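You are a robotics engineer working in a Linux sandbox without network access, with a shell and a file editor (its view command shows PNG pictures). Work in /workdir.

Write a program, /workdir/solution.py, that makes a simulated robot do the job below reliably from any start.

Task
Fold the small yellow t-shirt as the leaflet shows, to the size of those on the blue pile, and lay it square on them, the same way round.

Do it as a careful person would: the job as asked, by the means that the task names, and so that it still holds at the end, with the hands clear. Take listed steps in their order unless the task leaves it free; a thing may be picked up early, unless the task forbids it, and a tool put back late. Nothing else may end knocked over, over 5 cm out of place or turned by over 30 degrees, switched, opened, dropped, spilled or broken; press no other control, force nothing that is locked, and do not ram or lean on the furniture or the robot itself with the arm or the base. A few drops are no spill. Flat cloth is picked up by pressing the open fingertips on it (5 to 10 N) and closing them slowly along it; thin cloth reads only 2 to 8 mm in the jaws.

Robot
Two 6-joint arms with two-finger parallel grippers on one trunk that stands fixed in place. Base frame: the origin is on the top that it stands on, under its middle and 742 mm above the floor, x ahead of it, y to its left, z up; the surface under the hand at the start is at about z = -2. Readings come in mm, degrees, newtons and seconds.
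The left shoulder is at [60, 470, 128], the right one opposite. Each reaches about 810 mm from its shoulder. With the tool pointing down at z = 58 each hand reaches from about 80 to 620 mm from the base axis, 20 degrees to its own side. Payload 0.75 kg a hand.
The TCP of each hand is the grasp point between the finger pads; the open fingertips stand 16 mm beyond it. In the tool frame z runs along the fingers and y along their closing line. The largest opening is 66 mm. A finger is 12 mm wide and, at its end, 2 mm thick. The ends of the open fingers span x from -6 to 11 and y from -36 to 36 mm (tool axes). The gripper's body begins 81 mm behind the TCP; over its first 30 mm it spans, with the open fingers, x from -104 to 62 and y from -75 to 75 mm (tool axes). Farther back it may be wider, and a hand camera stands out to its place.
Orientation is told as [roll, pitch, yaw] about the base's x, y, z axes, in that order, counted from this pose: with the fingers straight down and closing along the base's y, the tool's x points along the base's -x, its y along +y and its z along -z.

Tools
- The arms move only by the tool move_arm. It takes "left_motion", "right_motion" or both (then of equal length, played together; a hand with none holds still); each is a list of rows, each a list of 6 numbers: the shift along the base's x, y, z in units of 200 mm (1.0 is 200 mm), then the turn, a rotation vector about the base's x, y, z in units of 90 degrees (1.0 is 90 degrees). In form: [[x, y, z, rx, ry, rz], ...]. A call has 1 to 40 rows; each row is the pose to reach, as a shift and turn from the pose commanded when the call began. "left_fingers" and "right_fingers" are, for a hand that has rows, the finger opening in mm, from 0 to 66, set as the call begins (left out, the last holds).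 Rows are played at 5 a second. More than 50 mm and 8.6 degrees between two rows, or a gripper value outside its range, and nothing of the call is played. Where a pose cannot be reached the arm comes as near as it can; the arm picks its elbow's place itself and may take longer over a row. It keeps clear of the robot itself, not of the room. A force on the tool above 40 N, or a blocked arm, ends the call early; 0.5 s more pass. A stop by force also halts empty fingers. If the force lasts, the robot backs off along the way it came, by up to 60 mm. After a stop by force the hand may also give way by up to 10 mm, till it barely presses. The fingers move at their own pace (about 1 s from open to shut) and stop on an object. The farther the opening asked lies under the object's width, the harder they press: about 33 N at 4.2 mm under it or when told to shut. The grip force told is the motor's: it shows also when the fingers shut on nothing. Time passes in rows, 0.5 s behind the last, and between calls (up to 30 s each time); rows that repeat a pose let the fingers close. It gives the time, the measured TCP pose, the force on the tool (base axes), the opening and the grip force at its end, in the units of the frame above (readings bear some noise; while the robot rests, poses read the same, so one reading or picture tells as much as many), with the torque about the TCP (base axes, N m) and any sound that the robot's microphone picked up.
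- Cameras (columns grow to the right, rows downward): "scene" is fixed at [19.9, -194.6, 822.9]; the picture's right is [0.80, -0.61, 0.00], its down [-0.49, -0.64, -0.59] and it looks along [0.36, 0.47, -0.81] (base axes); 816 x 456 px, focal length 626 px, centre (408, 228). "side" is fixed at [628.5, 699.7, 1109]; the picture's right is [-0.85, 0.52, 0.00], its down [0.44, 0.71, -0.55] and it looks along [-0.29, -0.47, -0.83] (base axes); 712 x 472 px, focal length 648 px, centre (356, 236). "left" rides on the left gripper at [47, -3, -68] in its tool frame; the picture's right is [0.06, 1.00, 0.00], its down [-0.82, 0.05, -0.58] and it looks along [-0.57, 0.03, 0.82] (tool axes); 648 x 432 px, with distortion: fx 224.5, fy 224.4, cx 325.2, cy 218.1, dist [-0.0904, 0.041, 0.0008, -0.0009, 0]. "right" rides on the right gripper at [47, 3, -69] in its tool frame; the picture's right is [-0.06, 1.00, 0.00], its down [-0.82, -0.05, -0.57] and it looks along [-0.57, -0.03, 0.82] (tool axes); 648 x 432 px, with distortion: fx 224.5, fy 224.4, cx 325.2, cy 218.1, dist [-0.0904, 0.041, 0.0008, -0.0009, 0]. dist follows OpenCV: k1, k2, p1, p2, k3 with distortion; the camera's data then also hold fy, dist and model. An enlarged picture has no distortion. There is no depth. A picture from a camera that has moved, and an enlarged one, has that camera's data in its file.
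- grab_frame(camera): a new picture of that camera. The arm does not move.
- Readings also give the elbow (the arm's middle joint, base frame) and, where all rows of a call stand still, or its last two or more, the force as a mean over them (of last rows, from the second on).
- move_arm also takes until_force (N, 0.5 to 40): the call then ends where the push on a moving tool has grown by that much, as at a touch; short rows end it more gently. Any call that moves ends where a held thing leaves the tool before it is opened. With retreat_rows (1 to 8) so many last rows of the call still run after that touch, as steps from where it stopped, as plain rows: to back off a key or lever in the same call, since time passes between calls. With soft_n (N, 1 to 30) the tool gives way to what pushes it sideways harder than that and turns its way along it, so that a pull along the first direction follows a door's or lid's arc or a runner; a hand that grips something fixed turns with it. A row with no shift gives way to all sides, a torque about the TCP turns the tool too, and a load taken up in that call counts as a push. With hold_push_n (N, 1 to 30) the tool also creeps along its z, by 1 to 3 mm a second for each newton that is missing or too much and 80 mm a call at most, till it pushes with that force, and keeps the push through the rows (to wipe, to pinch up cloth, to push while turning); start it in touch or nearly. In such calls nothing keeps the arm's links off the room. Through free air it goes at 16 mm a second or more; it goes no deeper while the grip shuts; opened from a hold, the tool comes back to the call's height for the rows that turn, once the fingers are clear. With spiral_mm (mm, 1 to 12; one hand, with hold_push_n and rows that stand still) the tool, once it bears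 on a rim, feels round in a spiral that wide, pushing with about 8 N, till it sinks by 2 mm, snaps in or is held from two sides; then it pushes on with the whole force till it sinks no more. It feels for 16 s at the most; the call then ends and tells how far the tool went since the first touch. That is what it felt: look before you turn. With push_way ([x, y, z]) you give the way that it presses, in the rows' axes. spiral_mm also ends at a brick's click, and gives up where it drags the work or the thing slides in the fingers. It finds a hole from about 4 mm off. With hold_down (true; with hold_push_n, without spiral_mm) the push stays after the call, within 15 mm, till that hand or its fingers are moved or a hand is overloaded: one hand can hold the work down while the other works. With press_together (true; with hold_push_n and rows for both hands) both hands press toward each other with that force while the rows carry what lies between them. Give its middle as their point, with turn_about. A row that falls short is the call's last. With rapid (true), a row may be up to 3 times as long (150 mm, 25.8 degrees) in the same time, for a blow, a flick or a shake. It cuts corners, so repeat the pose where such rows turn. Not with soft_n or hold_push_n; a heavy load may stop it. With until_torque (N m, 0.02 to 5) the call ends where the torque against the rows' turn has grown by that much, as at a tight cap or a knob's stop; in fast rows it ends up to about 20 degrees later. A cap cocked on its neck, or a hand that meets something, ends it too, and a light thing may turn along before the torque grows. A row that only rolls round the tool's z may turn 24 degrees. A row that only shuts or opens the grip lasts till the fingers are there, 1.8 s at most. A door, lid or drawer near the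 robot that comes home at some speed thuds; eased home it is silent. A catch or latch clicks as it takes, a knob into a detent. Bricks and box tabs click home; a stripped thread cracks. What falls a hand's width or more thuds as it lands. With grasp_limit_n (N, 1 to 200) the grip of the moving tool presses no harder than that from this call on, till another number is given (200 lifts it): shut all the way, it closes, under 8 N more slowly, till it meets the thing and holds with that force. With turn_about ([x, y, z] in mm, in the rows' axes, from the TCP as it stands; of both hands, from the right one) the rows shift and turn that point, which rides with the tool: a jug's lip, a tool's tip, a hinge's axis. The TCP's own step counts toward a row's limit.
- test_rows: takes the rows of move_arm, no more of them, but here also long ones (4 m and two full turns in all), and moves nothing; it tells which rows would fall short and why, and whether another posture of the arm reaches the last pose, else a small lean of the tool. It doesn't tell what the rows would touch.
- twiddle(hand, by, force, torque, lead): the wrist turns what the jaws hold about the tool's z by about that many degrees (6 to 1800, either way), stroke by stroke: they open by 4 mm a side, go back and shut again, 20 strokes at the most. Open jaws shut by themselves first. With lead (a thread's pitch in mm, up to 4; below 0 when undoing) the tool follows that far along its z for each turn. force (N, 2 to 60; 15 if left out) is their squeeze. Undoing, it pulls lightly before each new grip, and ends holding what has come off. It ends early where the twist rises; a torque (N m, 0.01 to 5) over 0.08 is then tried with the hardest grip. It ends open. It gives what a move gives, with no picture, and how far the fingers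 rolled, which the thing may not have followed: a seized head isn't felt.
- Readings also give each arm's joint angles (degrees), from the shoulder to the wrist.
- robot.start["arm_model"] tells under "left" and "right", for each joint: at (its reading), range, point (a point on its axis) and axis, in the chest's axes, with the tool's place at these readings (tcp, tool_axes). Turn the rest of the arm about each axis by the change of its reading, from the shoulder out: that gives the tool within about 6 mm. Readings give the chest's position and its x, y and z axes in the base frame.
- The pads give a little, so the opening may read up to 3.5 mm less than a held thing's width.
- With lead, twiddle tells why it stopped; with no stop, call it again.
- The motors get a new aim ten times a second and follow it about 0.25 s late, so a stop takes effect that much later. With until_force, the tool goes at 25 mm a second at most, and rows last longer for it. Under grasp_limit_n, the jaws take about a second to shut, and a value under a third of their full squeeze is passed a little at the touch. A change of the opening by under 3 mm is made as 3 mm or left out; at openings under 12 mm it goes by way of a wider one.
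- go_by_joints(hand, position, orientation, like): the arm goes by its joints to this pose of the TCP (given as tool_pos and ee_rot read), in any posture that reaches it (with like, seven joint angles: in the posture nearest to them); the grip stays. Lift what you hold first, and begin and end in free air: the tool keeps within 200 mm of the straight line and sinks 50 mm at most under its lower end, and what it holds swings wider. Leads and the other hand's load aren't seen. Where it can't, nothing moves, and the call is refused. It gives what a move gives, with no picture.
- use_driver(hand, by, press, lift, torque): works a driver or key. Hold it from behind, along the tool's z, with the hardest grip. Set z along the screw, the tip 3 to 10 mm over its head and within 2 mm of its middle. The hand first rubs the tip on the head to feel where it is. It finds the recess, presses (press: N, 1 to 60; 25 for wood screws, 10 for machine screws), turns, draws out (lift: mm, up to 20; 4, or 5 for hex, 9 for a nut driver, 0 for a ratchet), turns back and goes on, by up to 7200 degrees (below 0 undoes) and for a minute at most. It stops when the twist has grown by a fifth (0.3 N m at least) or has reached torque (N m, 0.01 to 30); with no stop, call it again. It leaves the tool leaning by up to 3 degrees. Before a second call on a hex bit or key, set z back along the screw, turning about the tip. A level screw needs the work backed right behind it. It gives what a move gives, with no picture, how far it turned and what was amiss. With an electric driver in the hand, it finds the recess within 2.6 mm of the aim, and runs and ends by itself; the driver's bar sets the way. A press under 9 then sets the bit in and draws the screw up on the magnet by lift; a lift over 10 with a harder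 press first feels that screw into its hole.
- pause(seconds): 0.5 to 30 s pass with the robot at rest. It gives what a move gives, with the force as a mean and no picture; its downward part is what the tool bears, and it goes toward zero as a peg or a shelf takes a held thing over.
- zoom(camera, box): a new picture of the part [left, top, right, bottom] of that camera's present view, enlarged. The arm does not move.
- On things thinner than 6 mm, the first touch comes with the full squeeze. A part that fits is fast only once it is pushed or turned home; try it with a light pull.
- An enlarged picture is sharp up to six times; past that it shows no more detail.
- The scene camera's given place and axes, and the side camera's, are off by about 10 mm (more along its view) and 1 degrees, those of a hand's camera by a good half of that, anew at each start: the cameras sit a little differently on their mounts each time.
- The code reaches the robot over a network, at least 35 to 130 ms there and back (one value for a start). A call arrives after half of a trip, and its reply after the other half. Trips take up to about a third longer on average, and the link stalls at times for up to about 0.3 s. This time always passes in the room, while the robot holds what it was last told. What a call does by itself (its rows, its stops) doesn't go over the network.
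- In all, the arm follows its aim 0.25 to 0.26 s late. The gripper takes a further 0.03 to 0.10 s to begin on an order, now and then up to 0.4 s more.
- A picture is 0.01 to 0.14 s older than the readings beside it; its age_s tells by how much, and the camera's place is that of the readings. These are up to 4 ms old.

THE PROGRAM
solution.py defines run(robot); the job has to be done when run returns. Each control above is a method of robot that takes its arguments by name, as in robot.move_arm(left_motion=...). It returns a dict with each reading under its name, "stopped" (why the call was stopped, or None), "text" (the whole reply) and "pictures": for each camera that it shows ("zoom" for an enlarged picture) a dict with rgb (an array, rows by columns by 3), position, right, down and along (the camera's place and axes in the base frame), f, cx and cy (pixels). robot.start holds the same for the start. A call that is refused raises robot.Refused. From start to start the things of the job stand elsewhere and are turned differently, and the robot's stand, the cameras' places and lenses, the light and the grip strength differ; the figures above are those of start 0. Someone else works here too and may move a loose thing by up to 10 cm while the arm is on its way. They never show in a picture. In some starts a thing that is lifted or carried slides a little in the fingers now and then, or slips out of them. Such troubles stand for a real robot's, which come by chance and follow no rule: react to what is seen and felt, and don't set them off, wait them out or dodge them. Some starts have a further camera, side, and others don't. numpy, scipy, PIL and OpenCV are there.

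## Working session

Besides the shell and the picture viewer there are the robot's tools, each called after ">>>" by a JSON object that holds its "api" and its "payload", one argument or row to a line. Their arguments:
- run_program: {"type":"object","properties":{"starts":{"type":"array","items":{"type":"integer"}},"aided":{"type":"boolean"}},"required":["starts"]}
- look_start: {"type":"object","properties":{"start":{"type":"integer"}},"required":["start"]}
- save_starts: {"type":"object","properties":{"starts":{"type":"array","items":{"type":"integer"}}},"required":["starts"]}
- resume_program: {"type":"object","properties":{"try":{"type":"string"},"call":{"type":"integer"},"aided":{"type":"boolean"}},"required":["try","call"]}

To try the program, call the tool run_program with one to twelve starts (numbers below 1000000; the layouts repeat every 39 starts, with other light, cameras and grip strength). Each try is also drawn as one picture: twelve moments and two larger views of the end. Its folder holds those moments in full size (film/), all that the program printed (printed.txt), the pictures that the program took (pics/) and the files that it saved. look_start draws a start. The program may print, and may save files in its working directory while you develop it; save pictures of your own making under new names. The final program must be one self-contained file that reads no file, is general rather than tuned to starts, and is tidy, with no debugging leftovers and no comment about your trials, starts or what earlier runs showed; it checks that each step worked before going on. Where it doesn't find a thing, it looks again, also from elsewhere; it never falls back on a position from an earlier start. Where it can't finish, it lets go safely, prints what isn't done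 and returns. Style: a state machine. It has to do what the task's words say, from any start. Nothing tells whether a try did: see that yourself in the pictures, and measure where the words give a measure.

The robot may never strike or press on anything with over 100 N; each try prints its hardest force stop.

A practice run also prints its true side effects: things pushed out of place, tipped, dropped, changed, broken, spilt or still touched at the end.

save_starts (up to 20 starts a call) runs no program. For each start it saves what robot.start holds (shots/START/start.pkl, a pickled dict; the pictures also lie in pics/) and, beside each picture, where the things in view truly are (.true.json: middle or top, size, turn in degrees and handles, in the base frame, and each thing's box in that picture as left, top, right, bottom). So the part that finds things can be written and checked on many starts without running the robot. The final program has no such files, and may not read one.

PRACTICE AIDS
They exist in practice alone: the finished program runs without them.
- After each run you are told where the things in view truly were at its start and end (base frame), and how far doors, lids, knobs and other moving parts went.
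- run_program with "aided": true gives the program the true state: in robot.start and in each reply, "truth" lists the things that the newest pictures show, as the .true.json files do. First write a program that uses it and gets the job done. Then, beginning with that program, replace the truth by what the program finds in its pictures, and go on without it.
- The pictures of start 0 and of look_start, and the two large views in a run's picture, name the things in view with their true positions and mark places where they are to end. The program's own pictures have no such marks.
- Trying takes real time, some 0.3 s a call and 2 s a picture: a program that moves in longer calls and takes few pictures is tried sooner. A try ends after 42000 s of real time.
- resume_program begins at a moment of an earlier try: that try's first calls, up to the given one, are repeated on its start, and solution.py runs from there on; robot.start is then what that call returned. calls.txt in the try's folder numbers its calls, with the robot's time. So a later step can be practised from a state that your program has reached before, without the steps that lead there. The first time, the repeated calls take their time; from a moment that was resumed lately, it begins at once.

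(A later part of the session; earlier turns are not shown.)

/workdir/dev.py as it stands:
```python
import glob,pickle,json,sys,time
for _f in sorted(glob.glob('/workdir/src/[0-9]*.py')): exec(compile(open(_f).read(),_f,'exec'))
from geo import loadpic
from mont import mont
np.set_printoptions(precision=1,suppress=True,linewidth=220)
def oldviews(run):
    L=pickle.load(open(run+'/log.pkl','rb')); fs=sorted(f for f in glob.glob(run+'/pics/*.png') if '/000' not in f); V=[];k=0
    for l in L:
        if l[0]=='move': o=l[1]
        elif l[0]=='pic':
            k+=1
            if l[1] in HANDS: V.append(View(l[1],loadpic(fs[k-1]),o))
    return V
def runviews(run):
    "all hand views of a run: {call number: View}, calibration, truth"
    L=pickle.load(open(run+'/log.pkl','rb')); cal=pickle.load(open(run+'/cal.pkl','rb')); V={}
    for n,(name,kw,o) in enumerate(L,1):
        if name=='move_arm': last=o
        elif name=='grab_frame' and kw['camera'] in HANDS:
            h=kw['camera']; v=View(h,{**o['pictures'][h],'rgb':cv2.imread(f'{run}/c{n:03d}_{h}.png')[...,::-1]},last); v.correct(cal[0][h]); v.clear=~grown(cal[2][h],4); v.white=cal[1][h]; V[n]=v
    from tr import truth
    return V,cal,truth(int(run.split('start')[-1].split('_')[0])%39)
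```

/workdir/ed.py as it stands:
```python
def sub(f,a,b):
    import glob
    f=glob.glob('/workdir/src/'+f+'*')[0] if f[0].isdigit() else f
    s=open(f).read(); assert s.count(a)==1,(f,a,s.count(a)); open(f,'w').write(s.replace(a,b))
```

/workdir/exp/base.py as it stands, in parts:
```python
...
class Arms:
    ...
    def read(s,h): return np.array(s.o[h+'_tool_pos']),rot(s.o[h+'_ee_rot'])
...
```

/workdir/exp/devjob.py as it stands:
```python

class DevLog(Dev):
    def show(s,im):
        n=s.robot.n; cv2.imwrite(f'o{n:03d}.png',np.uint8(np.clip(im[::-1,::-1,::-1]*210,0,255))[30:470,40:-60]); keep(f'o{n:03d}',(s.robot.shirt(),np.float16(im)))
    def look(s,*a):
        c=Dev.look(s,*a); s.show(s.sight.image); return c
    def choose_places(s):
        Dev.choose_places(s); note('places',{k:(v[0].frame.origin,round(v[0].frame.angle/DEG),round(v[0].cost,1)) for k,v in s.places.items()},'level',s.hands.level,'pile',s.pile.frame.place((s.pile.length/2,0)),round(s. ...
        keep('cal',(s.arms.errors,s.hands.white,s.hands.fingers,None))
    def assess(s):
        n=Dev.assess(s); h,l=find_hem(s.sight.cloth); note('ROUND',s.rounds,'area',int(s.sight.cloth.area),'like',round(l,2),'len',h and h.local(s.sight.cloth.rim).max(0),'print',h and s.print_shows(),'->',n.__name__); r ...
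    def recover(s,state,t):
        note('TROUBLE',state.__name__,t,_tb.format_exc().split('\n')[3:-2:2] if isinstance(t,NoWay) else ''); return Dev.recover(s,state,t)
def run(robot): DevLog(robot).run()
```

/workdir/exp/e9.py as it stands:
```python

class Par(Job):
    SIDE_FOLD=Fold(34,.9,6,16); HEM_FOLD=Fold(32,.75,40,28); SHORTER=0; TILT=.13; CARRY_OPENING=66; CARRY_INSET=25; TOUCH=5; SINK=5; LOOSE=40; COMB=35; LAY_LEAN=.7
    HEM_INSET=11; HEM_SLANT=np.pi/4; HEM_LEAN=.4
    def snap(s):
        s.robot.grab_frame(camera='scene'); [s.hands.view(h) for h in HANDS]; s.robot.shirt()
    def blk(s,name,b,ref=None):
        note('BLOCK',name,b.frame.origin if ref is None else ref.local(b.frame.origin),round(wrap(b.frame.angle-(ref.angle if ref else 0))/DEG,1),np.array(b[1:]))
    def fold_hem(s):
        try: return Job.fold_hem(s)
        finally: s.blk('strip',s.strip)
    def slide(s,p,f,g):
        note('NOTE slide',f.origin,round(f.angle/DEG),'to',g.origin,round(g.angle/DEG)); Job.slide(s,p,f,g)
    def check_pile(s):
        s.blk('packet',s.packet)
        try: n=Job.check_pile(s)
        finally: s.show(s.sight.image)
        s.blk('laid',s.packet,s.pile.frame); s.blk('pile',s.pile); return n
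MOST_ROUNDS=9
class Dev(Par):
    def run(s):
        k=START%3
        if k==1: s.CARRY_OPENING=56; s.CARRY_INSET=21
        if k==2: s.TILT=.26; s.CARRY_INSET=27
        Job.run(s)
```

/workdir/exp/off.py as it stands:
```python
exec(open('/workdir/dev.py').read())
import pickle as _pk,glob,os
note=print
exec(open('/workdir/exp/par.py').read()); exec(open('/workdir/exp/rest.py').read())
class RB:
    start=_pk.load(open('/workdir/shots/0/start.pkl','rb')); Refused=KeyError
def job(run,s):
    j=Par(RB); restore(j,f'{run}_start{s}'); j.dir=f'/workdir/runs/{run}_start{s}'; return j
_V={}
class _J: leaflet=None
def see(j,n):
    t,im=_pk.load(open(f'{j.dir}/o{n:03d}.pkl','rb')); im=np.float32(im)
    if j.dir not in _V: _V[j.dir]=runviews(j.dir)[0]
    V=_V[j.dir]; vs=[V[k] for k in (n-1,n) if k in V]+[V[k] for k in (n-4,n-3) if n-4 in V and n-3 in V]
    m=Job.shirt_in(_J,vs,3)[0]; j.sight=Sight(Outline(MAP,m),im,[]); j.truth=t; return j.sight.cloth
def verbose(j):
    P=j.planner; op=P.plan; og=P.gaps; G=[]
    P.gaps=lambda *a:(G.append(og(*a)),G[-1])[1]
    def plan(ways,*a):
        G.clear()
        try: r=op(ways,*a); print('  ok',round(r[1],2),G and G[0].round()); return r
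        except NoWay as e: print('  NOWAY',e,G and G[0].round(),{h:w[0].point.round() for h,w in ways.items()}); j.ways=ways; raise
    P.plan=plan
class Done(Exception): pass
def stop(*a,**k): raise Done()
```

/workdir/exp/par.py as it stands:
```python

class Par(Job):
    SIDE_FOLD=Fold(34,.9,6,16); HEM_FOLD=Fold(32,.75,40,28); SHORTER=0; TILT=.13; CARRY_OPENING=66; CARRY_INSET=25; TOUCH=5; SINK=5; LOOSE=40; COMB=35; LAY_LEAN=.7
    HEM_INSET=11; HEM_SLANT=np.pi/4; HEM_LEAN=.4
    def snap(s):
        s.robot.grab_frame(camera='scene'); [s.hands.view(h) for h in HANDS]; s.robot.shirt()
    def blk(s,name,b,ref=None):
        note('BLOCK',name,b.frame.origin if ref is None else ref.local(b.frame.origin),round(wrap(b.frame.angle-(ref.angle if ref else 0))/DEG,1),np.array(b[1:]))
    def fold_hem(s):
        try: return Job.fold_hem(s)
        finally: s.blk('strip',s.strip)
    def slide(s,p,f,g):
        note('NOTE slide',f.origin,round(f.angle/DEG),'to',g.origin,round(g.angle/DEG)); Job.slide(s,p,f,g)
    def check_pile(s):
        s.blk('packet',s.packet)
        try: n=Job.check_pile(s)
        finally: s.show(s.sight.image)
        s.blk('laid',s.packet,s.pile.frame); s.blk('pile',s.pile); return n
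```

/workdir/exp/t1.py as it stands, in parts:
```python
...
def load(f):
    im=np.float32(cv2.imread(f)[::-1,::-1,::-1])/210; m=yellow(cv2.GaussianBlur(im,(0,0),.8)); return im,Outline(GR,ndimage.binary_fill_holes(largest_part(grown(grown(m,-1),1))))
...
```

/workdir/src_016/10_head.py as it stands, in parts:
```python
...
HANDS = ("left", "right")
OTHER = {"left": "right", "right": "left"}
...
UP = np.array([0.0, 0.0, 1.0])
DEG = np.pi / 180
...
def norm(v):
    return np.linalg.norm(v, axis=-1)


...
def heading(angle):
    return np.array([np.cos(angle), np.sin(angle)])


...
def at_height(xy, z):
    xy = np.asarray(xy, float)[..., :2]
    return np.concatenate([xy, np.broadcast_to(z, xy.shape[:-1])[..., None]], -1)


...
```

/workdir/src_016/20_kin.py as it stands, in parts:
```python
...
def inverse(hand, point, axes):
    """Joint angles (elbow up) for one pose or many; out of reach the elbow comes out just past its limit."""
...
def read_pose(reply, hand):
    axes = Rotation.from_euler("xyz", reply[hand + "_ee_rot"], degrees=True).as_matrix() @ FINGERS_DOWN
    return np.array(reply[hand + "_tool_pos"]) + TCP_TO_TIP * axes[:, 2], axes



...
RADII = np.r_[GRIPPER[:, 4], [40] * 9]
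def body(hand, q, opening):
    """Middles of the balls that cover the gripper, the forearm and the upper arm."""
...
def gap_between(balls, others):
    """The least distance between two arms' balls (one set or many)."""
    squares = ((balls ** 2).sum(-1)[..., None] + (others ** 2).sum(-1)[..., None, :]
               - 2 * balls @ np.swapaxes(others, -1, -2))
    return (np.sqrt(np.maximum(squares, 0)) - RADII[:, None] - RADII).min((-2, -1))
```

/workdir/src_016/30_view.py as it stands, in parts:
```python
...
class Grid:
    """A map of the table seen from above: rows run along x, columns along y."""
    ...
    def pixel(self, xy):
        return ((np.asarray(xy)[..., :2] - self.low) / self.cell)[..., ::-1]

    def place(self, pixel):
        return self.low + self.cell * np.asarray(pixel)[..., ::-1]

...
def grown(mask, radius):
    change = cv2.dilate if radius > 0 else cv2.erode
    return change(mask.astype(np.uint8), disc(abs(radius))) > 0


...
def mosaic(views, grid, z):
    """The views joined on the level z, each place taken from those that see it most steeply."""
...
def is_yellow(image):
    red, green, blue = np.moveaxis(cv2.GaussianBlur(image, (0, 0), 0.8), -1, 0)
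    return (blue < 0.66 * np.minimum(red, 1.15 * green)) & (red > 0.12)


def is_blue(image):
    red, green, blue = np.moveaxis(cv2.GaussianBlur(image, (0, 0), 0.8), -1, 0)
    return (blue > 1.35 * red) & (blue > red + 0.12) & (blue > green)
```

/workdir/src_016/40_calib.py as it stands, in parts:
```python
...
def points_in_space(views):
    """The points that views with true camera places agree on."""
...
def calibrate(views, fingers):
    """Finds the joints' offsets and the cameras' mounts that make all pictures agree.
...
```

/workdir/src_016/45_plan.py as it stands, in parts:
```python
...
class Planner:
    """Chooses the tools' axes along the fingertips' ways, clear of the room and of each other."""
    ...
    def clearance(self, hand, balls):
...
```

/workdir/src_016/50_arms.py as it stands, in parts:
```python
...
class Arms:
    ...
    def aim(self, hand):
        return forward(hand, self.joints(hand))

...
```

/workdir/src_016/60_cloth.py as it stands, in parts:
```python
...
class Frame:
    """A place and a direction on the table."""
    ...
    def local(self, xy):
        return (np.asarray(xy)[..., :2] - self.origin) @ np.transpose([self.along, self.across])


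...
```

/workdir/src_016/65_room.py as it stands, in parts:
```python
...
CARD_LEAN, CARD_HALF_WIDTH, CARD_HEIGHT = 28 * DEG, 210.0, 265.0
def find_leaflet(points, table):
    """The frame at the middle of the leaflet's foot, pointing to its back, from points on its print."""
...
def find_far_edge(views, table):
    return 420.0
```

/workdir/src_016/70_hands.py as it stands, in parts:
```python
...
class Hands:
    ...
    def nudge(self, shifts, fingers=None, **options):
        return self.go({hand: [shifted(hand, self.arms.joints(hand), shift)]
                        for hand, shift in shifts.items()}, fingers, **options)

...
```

```bash
cd /workdir && cat src/40_calib.py | sed -n 1,135p; cat > /tmp/a.py <<'E'
exec(open('/workdir/exp/off.py').read())
import re
V,cal,th=runviews('runs/016_start1224'); vs=[V[k] for k in sorted(V)[:16]]
P=points_in_space(vs); m=(P[:,2]>12)&(P[:,0]>400); print(len(P),m.sum(),find_leaflet(P,0)); print(np.percentile(P[m],[0,10,50,90,100],axis=0))
e,P=calibrate(vs,cal[2]); m=(P[:,2]>12)&(P[:,0]>400); print(len(P),m.sum(),find_leaflet(P,0))
cv2.imwrite('v/a.png',np.vstack([np.hstack([cv2.resize(cv2.imread(f),(432,288)) for f in sorted(glob.glob('runs/016_start1224/c0*left.png'))[i:i+4]]) for i in (0,4)]))
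for d in sorted(glob.glob('runs/01[0-6]_*')):
    if not os.path.exists(d+'/log.pkl'): continue
    for n,(nm,kw,o) in enumerate(pickle.load(open(d+'/log.pkl','rb')),1):
        for h in HANDS:
            if nm=='move_arm' and re.search(h+" hand out of reach.*meet",o['text']):
                p,A=read_pose(o,h); q=inverse(h,p,A); b=body(h,q,20); D=norm(b[:14,None]-b[18+1:][None])-RADII[:14,None]-40
                print(d[5:],n,h,np.int_(p),np.int_(q/DEG),'self',int(D.min()),np.unravel_index(D.argmin(),D.shape)[0],'clear',int(Planner().clearance(h,b)),'other',int(gap_between(b,body(OTHER[h],inverse(OTHER[h],*read_pose(o,OTHER[h])),20))))
E
python3 /tmp/a.py
```

```text
# ---------------------------------------------------------------- calibration

ERROR_SPREAD = np.r_[np.array([1.5, 0.7, 0.8, 4, 2, 3, 0.5, 0.5, 0.5]) * DEG, 5, 5, 8]
FINGER_CORNERS = np.array([[7.5, -33.0, 0.0], [7.5, 33.0, 0.0]])


def finger_mask(views):
    """The fingers are what stays dark in all pictures of one hand."""
    bright = np.sort([view.rgb.max(2) for view in views], 0)[-2]
    dark = bright < 0.58 * np.median(bright[:150])
    dark[:120] = False
    return grown(grown(dark, -1), 1)


def finger_corners(mask, view):
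    """Pixels of the fingertips' near inner corners."""
    point, axes = view.mount
    middle = -point @ axes
    split = view.matrix[0, 2] + view.matrix[0, 0] * middle[0] / middle[2]
    corners = []
    for sign in (-1, 1):
        score = np.where(sign * (columns - split) > 0, rows + 0.6 * sign * columns, np.inf)
        best = score < score.min() + 0.7
        corners.append([columns[best].mean() - 0.8 * sign, rows[best].mean() - 0.8])
    return np.array(corners)


def features(view):
    """Keypoints' rays and descriptors, from the plain picture and from its view from above."""
    sift = cv2.SIFT_create(1200, contrastThreshold=0.008)
    grid = Grid((-150, -500), (520, 500), 1.5)
    grey = cv2.cvtColor(view.rgb, cv2.COLOR_RGB2GRAY)
    clear = grown(view.clear, -8)
    flat, flat_clear = view.from_above(grid, 25.0, grey, clear)
    found = []
    for image, mask in ((grey, clear), (flat, grown(flat_clear > 0.99, -4))):
        points, descriptors = sift.detectAndCompute(image, mask.astype(np.uint8))
        if len(points) < 2:
            found.append(None)
            continue
        pixels = np.array([point.pt for point in points]) - 0.25
        if image is flat:
            pixels = view.project(at_height(grid.place(pixels), 25.0))
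        found.append((view.local_rays(pixels), descriptors))
    return found


def match_views(views):
    """Arrays (first view, second view, ray in the first, ray in the second) of like keypoints."""
    found = [features(view) for view in views]
    matcher, matches = cv2.BFMatcher(), []
    for i, j in itertools.combinations(range(len(views)), 2):
        if norm(views[i].position - views[j].position) < 40:
            continue
        for one, two in zip(found[i], found[j]):
            if one is None or two is None:
                continue
            pairs = [(a.queryIdx, a.trainIdx) for a, b in matcher.knnMatch(one[1], two[1], 2)
                     if a.distance < 0.72 * b.distance]
            if len(pairs) < 5:
                continue
            first, second = np.transpose(pairs)
            a, b = one[0][first], two[0][second]
            miss, _, depth = meet(views[i].position, a @ views[i].axes.T,
                                  views[j].position, b @ views[j].axes.T)
            good = np.flatnonzero((abs(miss) < 0.15) & (depth > 80) & (depth < 2500))
            matches += [(i, j, a[k], b[k]) for k in good[::1 + len(good) // 40]]
    return [np.array(column) for column in zip(*matches)]


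def meet(origin_a, a, origin_b, b):
    """For pairs of rays: the angle by which they miss, where they meet, and how far off that is."""
    across, base = np.cross(a, b), origin_b - origin_a
    off_a, off_b = np.cross(base, a), np.cross(base, b)
    size = (across ** 2).sum(-1) + 1e-9
    far_a, far_b = (off_b * across).sum(-1) / size, (off_a * across).sum(-1) / size
    miss = (base * across).sum(-1) / np.sqrt((off_a ** 2 + off_b ** 2).sum(-1))
    point = (origin_a + far_a[:, None] * a + origin_b + far_b[:, None] * b) / 2
    return miss, point, np.minimum(far_a, far_b)


def points_in_space(views):
    """The points that views with true camera places agree on."""
    matches = match_views(views)
    if not matches:
        return np.zeros((0, 3))
    first, second, ray_a, ray_b = matches
    position, axes = np.array([view.position for view in views]), np.array([view.axes for view in views])
    a, b = np.einsum("nij,nj->ni", axes[first], ray_a), np.einsum("nij,nj->ni", axes[second], ray_b)
    miss, points, _ = meet(position[first], a, position[second], b)
    return points[(abs(miss) < 0.012) & (norm(a - b) > 0.15)]


def calibrate(views, fingers):
    """Finds the joints' offsets and the cameras' mounts that make all pictures agree.

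    Returns the errors for each hand, and the points in space that the pictures agree on.
    """
    matches = match_views(views)
    if not matches:
        return None, np.zeros((0, 3))
    first, second, ray_a, ray_b = matches
    own = {hand: [k for k, view in enumerate(views) if view.hand == hand] for hand in HANDS}
    joints = np.array([view.joints for view in views])
    mount_point, mount_axes = (np.array([view.mount[k] for view in views]) for k in (0, 1))
    sample = {hand: views[own[hand][-1]] for hand in HANDS}
    tip_rays = {hand: view.local_rays(finger_corners(fingers[hand], view))
                for hand, view in sample.items()}

    def evaluate(x):
        position, axes, tips = np.zeros((len(views), 3)), np.zeros((len(views), 3, 3)), []
        for hand, errors in zip(HANDS, x.reshape(2, -1) * ERROR_SPREAD):
            k, twist = own[hand], turn(errors[6:9])
            point, tool = forward(hand, joints[k] + errors[:6])
            position[k] = point + np.einsum("nij,nj->ni", tool, mount_point[k] + errors[9:])
            axes[k] = tool @ twist @ mount_axes[k]
            seen = unit(FINGER_CORNERS - sample[hand].mount[0] - errors[9:])
            tips.append(seen @ twist @ sample[hand].mount[1] - tip_rays[hand])
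        a, b = np.einsum("nij,nj->ni", axes[first], ray_a), np.einsum("nij,nj->ni", axes[second], ray_b)
        miss, points, _ = meet(position[first], a, position[second], b)
        return miss, np.ravel(tips), points, norm(a - b)

    def residuals(x, scale):
        miss, tips = evaluate(x)[:2]
        return np.r_[0.5 * np.sign(miss) * np.sqrt(np.log1p((miss / scale) ** 2)), tips / 0.003, x]

    x = np.zeros(2 * len(ERROR_SPREAD))
    for scale in (0.04, 0.012, 0.005, 0.0025):
        x = least_squares(residuals, x, args=(scale,), max_nfev=20).x
    miss, _, points, spread = evaluate(x)
    errors = dict(zip(HANDS, x.reshape(2, -1) * ERROR_SPREAD))
    return errors, points[(abs(miss) < 0.003) & (spread > 0.15)]

3454 518 <__main__.Frame object at 0x7f15846f6c10>
[[ 402.3 -429.    12.3]
 [ 454.5   82.6   24.1]
 [ 473.4  228.8   55.6]
 [ 564.7  371.6  177.3]
 [1188.3  459.5  266.2]]
3138 477 None
010_start1031 88 left [51 28 39] [-77  28  96 -38  51  80] self 217 13 clear 6 other 119
010_start1037 151 left [217 -41  50] [-74  46  58   4  69  -6] self 254 13 clear 83 other 0
010_start1037 153 left [216 -41  57] [-74  46  57   4  70  -5] self 255 13 clear 89 other 12
010_start1037 154 right [415  32  78] [ 59  64  21 -13  85 -54] self 265 6 clear 104 other 12
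010_start1037 155 left [216 -41  66] [-74  45  56   4  72  -5] self 255 13 clear 98 other 10
010_start1037 155 right [413  29  88] [ 59  63  21 -13  87 -54] self 262 6 clear 114 other 10
016_start1210 132 left [ 47 -13  50] [-75  50  60 -37  86 -57] self 229 6 clear -3 other 126
016_start1210 133 left [ 47 -13  50] [-75  50  60 -37  87 -57] self 229 6 clear -3 other 124
016_start1224 59 left [ 75 366  90] [-75  -3 127  -2  91  -5] self 62 8 clear 24 other 232
016_start1224 94 left [ 74 364  90] [-65  -4 128  -7  91 -12] self 63 8 clear 21 other 245
016_start1224 125 left [ 74 361  87] [-72  -2 127  -4  90  -8] self 65 8 clear 27 other 234
016_start1224 135 left [112 336 164] [-50 -28 122 -12  90 -34] self 97 6 clear 42 other 612
```

View /workdir/v/a.png

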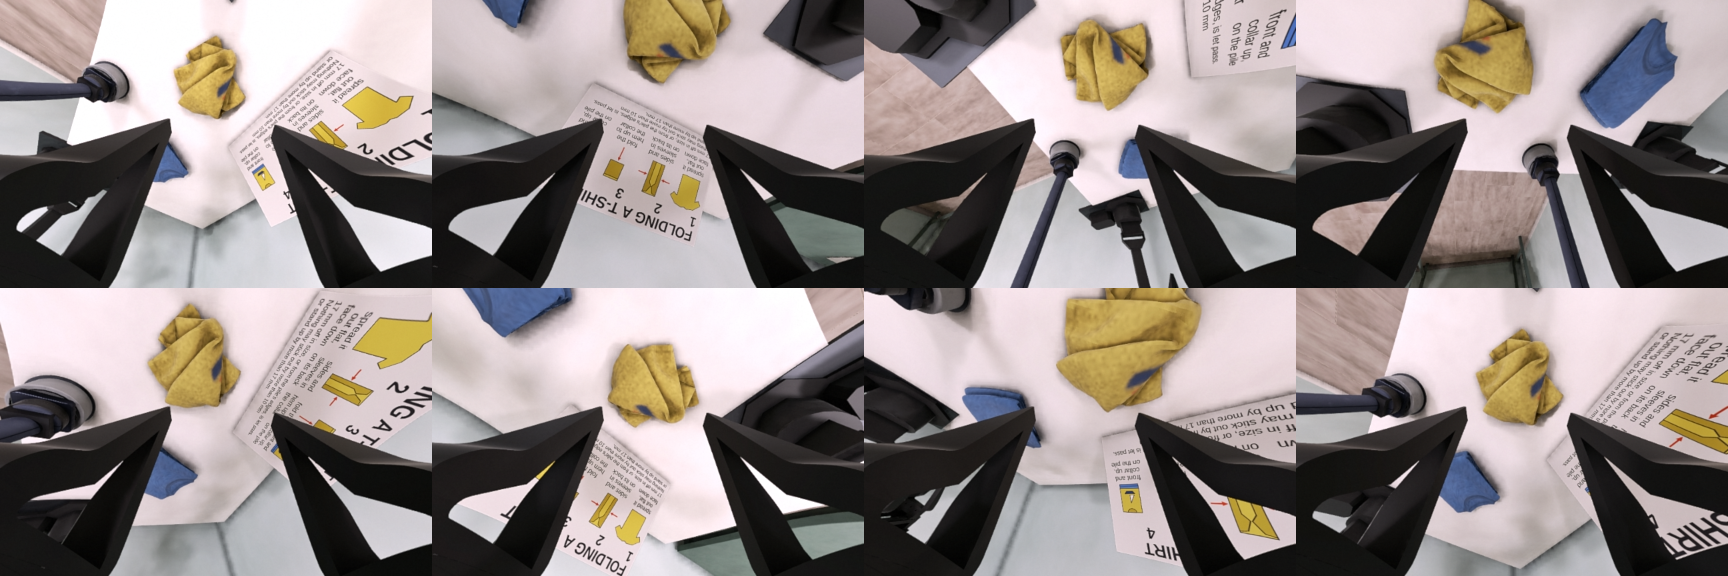

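```bash
cd /workdir && cat src/30_view.py | sed -n 60,123p; python3 - <<'E'
from ed import sub
sub('50','''            fault = self.reply["stopped"]
            for hand, path in rows.items():
                wanted, reached = path[:begin + 40][-1], read_pose(self.reply, hand)
                short = hand + " hand out of reach" in self.reply["text"]
                self.command[hand] = reached if short or self.reply["stopped"] else wanted
                if short and norm(reached[0] - wanted[0]) > 30:
                    fault = fault or "the %s hand cannot reach there" % hand
            if fault:
                return fault
''','''            fault, short = self.reply["stopped"], "out of reach" in self.reply["text"]
            for hand, path in rows.items():
                wanted, reached = path[:begin + 40][-1], read_pose(self.reply, hand)
                astray = norm(reached[0] - wanted[0]) > (30 if short else 50)
                self.command[hand] = reached if short or astray or self.reply["stopped"] else wanted
                if astray:
                    fault = fault or "the %s hand did not get there" % hand
            if fault:
                return fault
''')
sub('70','''        for _ in range(12):
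            light''','''        for _ in range(16):
            light''')
sub('70','''            slopes = {hand: abs(self.arms.aim(hand)[1][2, 1]) for hand in empty}
            if max(slopes.values()) > 0.1:
                for share in (0.65, 0.3):
                    self.nudge({hand: -0.35 * opening / 2 * slope * UP for hand, slope in slopes.items()}, share * opening)
''','')
sub('80','at_height(spot, 8.0), azimuth','at_height(spot, self.pile_top - 30), azimuth')
sub('65','''    points = points[(height > 12) & (height < CARD_HEIGHT) & (points[:, 0] > 250) & (norm(points) < 900)]
    if len(points) < 80:
        return None
    setback = (points[:, 2] - table) * np.tan(CARD_LEAN)
    votes = []
    for angle in np.arange(-50, 50) * DEG:
        feet = np.sort(points[:, :2] @ heading(angle) - setback)
''','''    points = points[(height > 12) & (height < CARD_HEIGHT) & (points[:, 0] > 250) & (norm(points) < 900)]
    setback, high = (points[:, 2] - table) * np.tan(CARD_LEAN), points[:, 2] > table + 60
    if high.sum() < 30:
        return None
    votes = []
    for angle in np.arange(-50, 50) * DEG:
        feet = np.sort((points[:, :2] @ heading(angle) - setback)[high])
''')
sub('65','if on_card.sum() < 80 or','if on_card.sum() < 50 or')
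sub('65','''    return 420.0
''','''    """The frame, pointing outward, on the straight line ahead across which the colour changes most."""
    grid = Grid((200, -420), (680, 420), 3.0)
    image = mosaic(views, grid, table)
    bare = ~grown(is_yellow(image) | is_blue(image) | (image.sum(-1) < 0.1), 4)
    xy, colours, steps = grid.xy[bare], np.log(image[bare] + 0.02), []
    colours += 3 * (colours - colours.mean(1, keepdims=True))
    for angle in np.arange(-25, 26) * DEG:
        strips = np.clip((xy @ heading(angle) - 340) / 3, 0, 90).astype(int)
        means = np.array([np.bincount(strips, channel, 91) for channel in colours.T]) / (np.bincount(strips, None, 91) + 1)
        step = norm((means[:, 5:-1] - means[:, 1:-5]).T)
        steps.append((step.max(), angle, 350 + 3 * step.argmax()))
    _, angle, distance = max(steps)
    return Frame(distance * heading(angle), angle)
''')
sub('45','(135, 72, 160))','(135, 88, 160))')
E
cat > /tmp/a.py <<'E'
exec(open('/workdir/exp/off.py').read())
ims=[]
for d in ['016_start1211','014_start1187','014_start1207','010_start1031','010_start1051']:
    V,cal,th=runviews('runs/'+d); vs=[V[k] for k in sorted(V)[:16]]
    f=find_far_edge(vs,0); print(d,f.origin,f.angle/DEG,find_leaflet(points_in_space(vs),0)); g=Grid((200,-420),(680,420),2.0); a=np.uint8(np.clip(mosaic(vs,g,0)[...,::-1]*210,0,255)).copy()
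    for v in range(-400,400,80): cv2.circle(a,tuple(np.int_(g.pixel(f.place((0,v)))).tolist()),2,(0,0,255),-1)
    ims.append(a[::-1,::-1])
ims.append(ims[0]*0); cv2.imwrite('v/a.png',np.vstack([np.hstack(ims[:3]),np.hstack(ims[3:])]))
for d in sorted(glob.glob('runs/01[46]_*')):
    if not os.path.exists(d+'/cal.pkl'): continue
    V,cal,th=runviews(d); f=find_leaflet(points_in_space([V[k] for k in sorted(V)[:16]]),0); l=[t for t in th if t['name']=='leaflet']
    print(d[-4:],f and (np.int_(f.local(l[0]['centre'])-[94,0]) if l else f.origin,round(f.angle/DEG-(l[0]['yaw']+90 if l else 0))),end='; ')
E
python3 /tmp/a.py | sed 's/array//g'
```

```text
    def correct(self, errors):
        """Moves the camera to its true place, given the joints' offsets and the mount's errors."""
        point, axes = forward(self.hand, self.joints + errors[:6])
        self.position = point + axes @ (self.mount[0] + errors[9:])
        self.axes = axes @ turn(errors[6:9]) @ self.mount[1]

    def project(self, points):
        local = (points - self.position) @ self.axes
        depth = np.maximum(local[..., 2], 1e-3)
        x, y = np.clip(local[..., 0] / depth, -9, 9), np.clip(local[..., 1] / depth, -9, 9)
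        k1, k2, p1, p2, k3 = self.dist
        r = x * x + y * y
        gain = 1 + r * (k1 + r * (k2 + r * k3))
        bent = np.stack([x * gain + 2 * p1 * x * y + p2 * (r + 2 * x * x),
                         y * gain + 2 * p2 * x * y + p1 * (r + 2 * y * y)], -1)
        return np.clip(bent * np.diag(self.matrix)[:2] + self.matrix[:2, 2] - 0.5, -9999, 9999)

    def local_rays(self, pixels):
        pixels = np.float64(pixels).reshape(-1, 1, 2) + 0.5
        flat = cv2.undistortPointsIter(pixels, self.matrix, self.dist, None, None, (3, 30, 1e-9))
        return unit(at_height(flat.reshape(-1, 2), 1.0))

    def on_level(self, pixels, z):
        rays = self.local_rays(pixels) @ self.axes.T
        return (self.position + rays * ((z - self.position[2]) / rays[:, 2])[:, None])[:, :2]

    def from_above(self, grid, z, *images):
        """The images of this view, laid on the level z of the grid."""
        pixels = np.float32(self.project(at_height(grid.xy, z)))
        return [cv2.remap(np.float32(image) if image.dtype == bool else image, pixels, None,
                          cv2.INTER_LINEAR) for image in images]

    def colours(self, grid, z):
        """The colours on the level z as shares of the table's white, and where they are seen."""
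        image, clear = self.from_above(grid, z, np.float32((self.rgb + 4.0) / (self.white + 4)), self.clear)
        return image, clear > 0.99


def table_white(views):
    pixels = np.concatenate([view.rgb[:170:3, ::3].reshape(-1, 3) for view in views])
    return np.median(pixels[pixels.min(1) >= np.percentile(pixels.min(1), 60)], 0)


def mosaic(views, grid, z):
    """The views joined on the level z, each place taken from those that see it most steeply."""
    total, weights = 0.0, 1e-9
    for view in views:
        image, seen = view.colours(grid, z)
        steepness = unit(at_height(grid.xy, z) - view.position)[..., 2]
        weight = np.minimum(cv2.distanceTransform(np.uint8(seen), cv2.DIST_L2, 3) / 12, 1) * steepness ** 12
        total, weights = total + image * weight[..., None], weights + weight
    return np.float32(total / weights[..., None])


def is_yellow(image):
    red, green, blue = np.moveaxis(cv2.GaussianBlur(image, (0, 0), 0.8), -1, 0)
    return (blue < 0.66 * np.minimum(red, 1.15 * green)) & (red > 0.12)


def is_blue(image):
    red, green, blue = np.moveaxis(cv2.GaussianBlur(image, (0, 0), 0.8), -1, 0)
    return (blue > 1.35 * red) & (blue > red + 0.12) & (blue > green)

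016_start1211 [437.6 -46. ] -6.0 None
014_start1187 [457.7  16. ] 2.0 None
014_start1207 [487.9  -8.5] -1.0 None
010_start1031 [457.7  16. ] 2.0 None
010_start1051 [484.9  -8.5] -1.0 None
1170 (([-3, -5]), -1); 1171 (([ -7, -12]), 0); 1173 (([ 8, 88]), 0); 1174 (([-2, -8]), 1); 1175 (([-4, 18]), -1); 1176 (([  0, -11]), 1); 1177 (([-5, -4]), 0); 1181 (([ -6, -14]), 2); 1182 (([-7, -2]), -1); 1187 None; 1193 (([4, 4]), 1); 1207 None; 1210 (([ -7, -12]), 0); 1211 None; 1212 (([ 7, 95]), 1); 1213 (([ -2, -14]), 1); 1215 (([ -3, -14]), 0); 1216 (([-2,  5]), 1); 1221 (([-5,  0]), -1); 1224 (([-6, -1]), 0); 1227 (([ -5, -19]), 0); 1229 (([0, 2]), 0); 1233 (([383.5,  20.7]), -11); 
```

View /workdir/v/a.png

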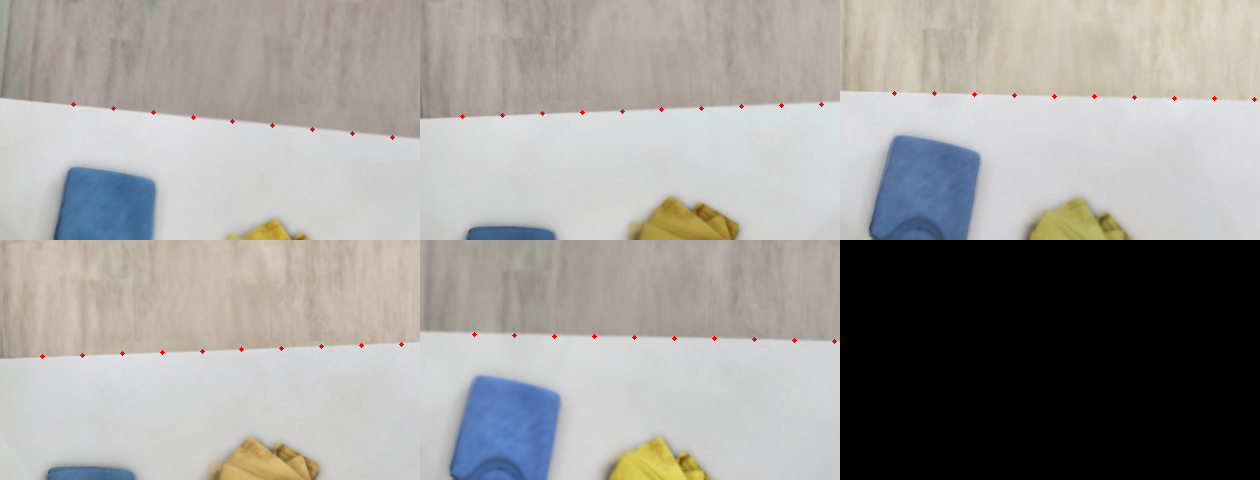

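```bash
cd /workdir; wc -l src/*.py exp/par.py exp/e9.py exp/devjob.py exp/devtail.py; cat mk.sh; cat src/10_head.py src/20_kin.py src/30_view.py
```

```text
   61 src/10_head.py
   88 src/20_kin.py
  123 src/30_view.py
  135 src/40_calib.py
  159 src/45_plan.py
   84 src/50_arms.py
  125 src/60_cloth.py
   87 src/65_room.py
  158 src/70_hands.py
  100 src/75_places.py
  600 src/80_job.py
   18 exp/par.py
   25 exp/e9.py
   14 exp/devjob.py
   36 exp/devtail.py
 1813 total
#!/bin/sh
cat src/[0-9]*.py exp/$1.py exp/devjob.py exp/devtail.py > solution.py
"""Folds the yellow t-shirt as the leaflet shows and lays it on the blue pile.

Lengths are in mm and in the base frame, angles in radians unless a name says otherwise.
A pose is a pair (point between the fingertips, tool axes as columns).
"""
import itertools
from collections import namedtuple

import cv2
import numpy as np
from scipy import ndimage
from scipy.optimize import least_squares
from scipy.spatial.transform import Rotation
from scipy.stats import theilslopes

HANDS = ("left", "right")
OTHER = {"left": "right", "right": "left"}
SIDE = {"left": 1.0, "right": -1.0}
UP = np.array([0.0, 0.0, 1.0])
DEG = np.pi / 180


# ---------------------------------------------------------------- small geometry

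def norm(v):
    return np.linalg.norm(v, axis=-1)


def unit(v):
    v = np.asarray(v, float)
    return v / (norm(v)[..., None] + 1e-12)


def heading(angle):
    return np.array([np.cos(angle), np.sin(angle)])


def bearing(v):
    return np.arctan2(v[1], v[0])


def normal(v):
    return np.array([-v[1], v[0]])


def wrap(angle):
    return (angle + np.pi) % (2 * np.pi) - np.pi


def at_height(xy, z):
    xy = np.asarray(xy, float)[..., :2]
    return np.concatenate([xy, np.broadcast_to(z, xy.shape[:-1])[..., None]], -1)


def turn(vector):
    return Rotation.from_rotvec(vector).as_matrix()


def turn_between(first, second):
    return Rotation.from_matrix(second @ np.swapaxes(first, -1, -2)).as_rotvec()


# ---------------------------------------------------------------- the arms' geometry

SHOULDER = {hand: np.array([60.0, 470.0 * SIDE[hand], 128.0]) for hand in HANDS}
UPPER_ARM, FOREARM, WRIST_TO_TIP, TCP_TO_TIP = 305.9, 300.0, 216.0, 16.0
JOINT_LOW = np.array([-170, -88, 25, -165, 8, -168]) * DEG
JOINT_HIGH = np.array([170, 79, 162, 165, 123, 168]) * DEG
FINGERS_DOWN = np.diag([-1.0, 1.0, -1.0])
OPEN = 66.0


def spin(axis, angle):
    """Turns (one or many) about the x, y or z axis, given as 0, 1 or 2."""
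    one, two = (axis + 1) % 3, (axis + 2) % 3
    matrix = np.zeros(np.shape(angle) + (3, 3))
    matrix[..., axis, axis] = 1
    matrix[..., one, one] = matrix[..., two, two] = np.cos(angle)
    matrix[..., two, one], matrix[..., one, two] = np.sin(angle), -np.sin(angle)
    return matrix


def tool_axes(yaw, lean=0.0, toward=0.0):
    """Fingers down at this yaw, then leaned so that they point toward that bearing."""
    return spin(2, toward) @ spin(1, -lean) @ spin(2, yaw - toward) @ FINGERS_DOWN


def links(hand, q):
    """Elbow, wrist and tool axes for the joints q: swivel, shoulder, elbow, roll, pitch, roll."""
    q = np.moveaxis(q, -1, 0)
    upper = spin(2, q[0]) @ spin(1, q[1])
    fore = upper @ spin(1, q[2])
    elbow = SHOULDER[hand] + UPPER_ARM * upper[..., 2]
    return elbow, elbow + FOREARM * fore[..., 2], fore @ spin(2, q[3]) @ spin(1, q[4]) @ spin(2, q[5])


def forward(hand, q):
    _, wrist, axes = links(hand, q)
    return wrist + WRIST_TO_TIP * axes[..., 2], axes


def inverse(hand, point, axes):
    """Joint angles (elbow up) for one pose or many; out of reach the elbow comes out just past its limit."""
    w = point - WRIST_TO_TIP * axes[..., 2] - SHOULDER[hand]
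    swivel = np.arctan2(w[..., 1], w[..., 0])
    bend = (norm(w) ** 2 - UPPER_ARM ** 2 - FOREARM ** 2) / (2 * UPPER_ARM * FOREARM)
    elbow = np.arccos(np.clip(bend, -1, np.cos(JOINT_LOW[2] - 0.06)))
    shoulder = (np.arctan2(norm(w[..., :2]), w[..., 2])
                - np.arctan2(FOREARM * np.sin(elbow), UPPER_ARM + FOREARM * np.cos(elbow)))
    m = spin(1, -shoulder - elbow) @ spin(2, -swivel) @ axes
    return np.stack([swivel, shoulder, elbow, np.arctan2(m[..., 1, 2], m[..., 0, 2]),
                     np.arccos(np.clip(m[..., 2, 2], -1, 1)),
                     np.arctan2(m[..., 2, 1], -m[..., 2, 0])], -1)


def azimuth(hand, point):
    return bearing(np.asarray(point)[:2] - SHOULDER[hand][:2])


def read_pose(reply, hand):
    axes = Rotation.from_euler("xyz", reply[hand + "_ee_rot"], degrees=True).as_matrix() @ FINGERS_DOWN
    return np.array(reply[hand + "_tool_pos"]) + TCP_TO_TIP * axes[:, 2], axes



# Balls that cover the gripper: x, y, z from the fingertips' middle, share of the opening in y, radius.
GRIPPER = np.array([[2, 3, -10, 0.5, 9], [2, -3, -10, -0.5, 9], [0, 7, -42, 0.5, 16],
                    [0, -7, -42, -0.5, 16], [0, 10, -80, 0.5, 24], [0, -10, -80, -0.5, 24],
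                    [0, 52, -110, 0, 30], [0, -52, -110, 0, 30], [47, 0, -92, 0, 22],
                    [-82, 10, -125, 0, 33], [-82, -10, -125, 0, 33], [-40, 0, -150, 0, 26],
                    [0, 0, -150, 0, 42], [0, 0, -216, 0, 42]])
ALONG_LINK = np.array([0.0, 0.2, 0.4, 0.6, 0.8])[:, None]
RADII = np.r_[GRIPPER[:, 4], [40] * 9]


def body(hand, q, opening):
    """Middles of the balls that cover the gripper, the forearm and the upper arm."""
    elbow, wrist, axes = links(hand, q)
    elbow, wrist = elbow[..., None, :], wrist[..., None, :]
    local = GRIPPER[:, :3] + np.outer(GRIPPER[:, 3], [0, opening, 0]) + WRIST_TO_TIP * UP
    return np.concatenate([wrist + local @ np.swapaxes(axes, -1, -2), elbow + ALONG_LINK * (wrist - elbow),
                           elbow + ALONG_LINK[1:] * (SHOULDER[hand] - elbow)], -2)


def gap_between(balls, others):
    """The least distance between two arms' balls (one set or many)."""
    squares = ((balls ** 2).sum(-1)[..., None] + (others ** 2).sum(-1)[..., None, :]
               - 2 * balls @ np.swapaxes(others, -1, -2))
    return (np.sqrt(np.maximum(squares, 0)) - RADII[:, None] - RADII).min((-2, -1))

# ---------------------------------------------------------------- pictures

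class Grid:
    """A map of the table seen from above: rows run along x, columns along y."""

    def __init__(self, low, high, cell):
        self.low, self.cell = np.array(low, float), cell
        self.xy = np.stack(np.meshgrid(*(np.arange(a, b, cell) for a, b in zip(low, high)),
                                       indexing="ij"), -1)
        self.shape = self.xy.shape[:2]

    def pixel(self, xy):
        return ((np.asarray(xy)[..., :2] - self.low) / self.cell)[..., ::-1]

    def place(self, pixel):
        return self.low + self.cell * np.asarray(pixel)[..., ::-1]

    def sample(self, image, xy):
        index = np.moveaxis(np.atleast_2d(self.pixel(xy))[..., ::-1], -1, 0)
        values = ndimage.map_coordinates(image, index, order=1, mode="nearest", output=float)
        return values.reshape(np.shape(xy)[:-1])

    def fill(self, polygon):
        image = np.zeros(self.shape, np.uint8)
        cv2.fillPoly(image, [np.int32(np.round(self.pixel(polygon) * 16))], 1, shift=4)
        return image > 0


def disc(radius):
    return cv2.getStructuringElement(cv2.MORPH_ELLIPSE, (2 * radius + 1,) * 2)


def grown(mask, radius):
    change = cv2.dilate if radius > 0 else cv2.erode
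    return change(mask.astype(np.uint8), disc(abs(radius))) > 0


def largest_part(mask):
    labels, count = ndimage.label(mask)
    if count == 0:
        return mask
    return labels == 1 + np.argmax(np.bincount(labels.ravel())[1:])


class View:
    """A hand camera's picture with the camera's place."""

    def __init__(self, hand, picture, reply):
        self.hand, self.rgb = hand, np.ascontiguousarray(picture["rgb"])
        self.matrix = np.array([[picture["f"], 0, picture["cx"]],
                                [0, picture.get("fy", picture["f"]), picture["cy"]], [0, 0, 1.0]])
        self.dist = np.array(picture.get("dist", np.zeros(5)), float)
        self.position = np.array(picture["position"], float)
        self.axes = np.column_stack([picture[name] for name in ("right", "down", "along")])
        point, axes = read_pose(reply, hand)
        self.joints = inverse(hand, point, axes)
        self.mount = (axes.T @ (self.position - point), axes.T @ self.axes)
        self.clear, self.white = np.ones(self.rgb.shape[:2], bool), np.full(3, 200.0)

    def correct(self, errors):
        """Moves the camera to its true place, given the joints' offsets and the mount's errors."""
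        point, axes = forward(self.hand, self.joints + errors[:6])
        self.position = point + axes @ (self.mount[0] + errors[9:])
        self.axes = axes @ turn(errors[6:9]) @ self.mount[1]

    def project(self, points):
        local = (points - self.position) @ self.axes
        depth = np.maximum(local[..., 2], 1e-3)
        x, y = np.clip(local[..., 0] / depth, -9, 9), np.clip(local[..., 1] / depth, -9, 9)
        k1, k2, p1, p2, k3 = self.dist
        r = x * x + y * y
        gain = 1 + r * (k1 + r * (k2 + r * k3))
        bent = np.stack([x * gain + 2 * p1 * x * y + p2 * (r + 2 * x * x),
                         y * gain + 2 * p2 * x * y + p1 * (r + 2 * y * y)], -1)
        return np.clip(bent * np.diag(self.matrix)[:2] + self.matrix[:2, 2] - 0.5, -9999, 9999)

    def local_rays(self, pixels):
        pixels = np.float64(pixels).reshape(-1, 1, 2) + 0.5
        flat = cv2.undistortPointsIter(pixels, self.matrix, self.dist, None, None, (3, 30, 1e-9))
        return unit(at_height(flat.reshape(-1, 2), 1.0))

    def on_level(self, pixels, z):
        rays = self.local_rays(pixels) @ self.axes.T
        return (self.position + rays * ((z - self.position[2]) / rays[:, 2])[:, None])[:, :2]

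    def from_above(self, grid, z, *images):
        """The images of this view, laid on the level z of the grid."""
        pixels = np.float32(self.project(at_height(grid.xy, z)))
        return [cv2.remap(np.float32(image) if image.dtype == bool else image, pixels, None,
                          cv2.INTER_LINEAR) for image in images]

    def colours(self, grid, z):
        """The colours on the level z as shares of the table's white, and where they are seen."""
        image, clear = self.from_above(grid, z, np.float32((self.rgb + 4.0) / (self.white + 4)), self.clear)
        return image, clear > 0.99


def table_white(views):
    pixels = np.concatenate([view.rgb[:170:3, ::3].reshape(-1, 3) for view in views])
    return np.median(pixels[pixels.min(1) >= np.percentile(pixels.min(1), 60)], 0)


def mosaic(views, grid, z):
    """The views joined on the level z, each place taken from those that see it most steeply."""
    total, weights = 0.0, 1e-9
    for view in views:
        image, seen = view.colours(grid, z)
        steepness = unit(at_height(grid.xy, z) - view.position)[..., 2]
        weight = np.minimum(cv2.distanceTransform(np.uint8(seen), cv2.DIST_L2, 3) / 12, 1) * steepness ** 12
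        total, weights = total + image * weight[..., None], weights + weight
    return np.float32(total / weights[..., None])


def is_yellow(image):
    red, green, blue = np.moveaxis(cv2.GaussianBlur(image, (0, 0), 0.8), -1, 0)
    return (blue < 0.66 * np.minimum(red, 1.15 * green)) & (red > 0.12)


def is_blue(image):
    red, green, blue = np.moveaxis(cv2.GaussianBlur(image, (0, 0), 0.8), -1, 0)
    return (blue > 1.35 * red) & (blue > red + 0.12) & (blue > green)
```

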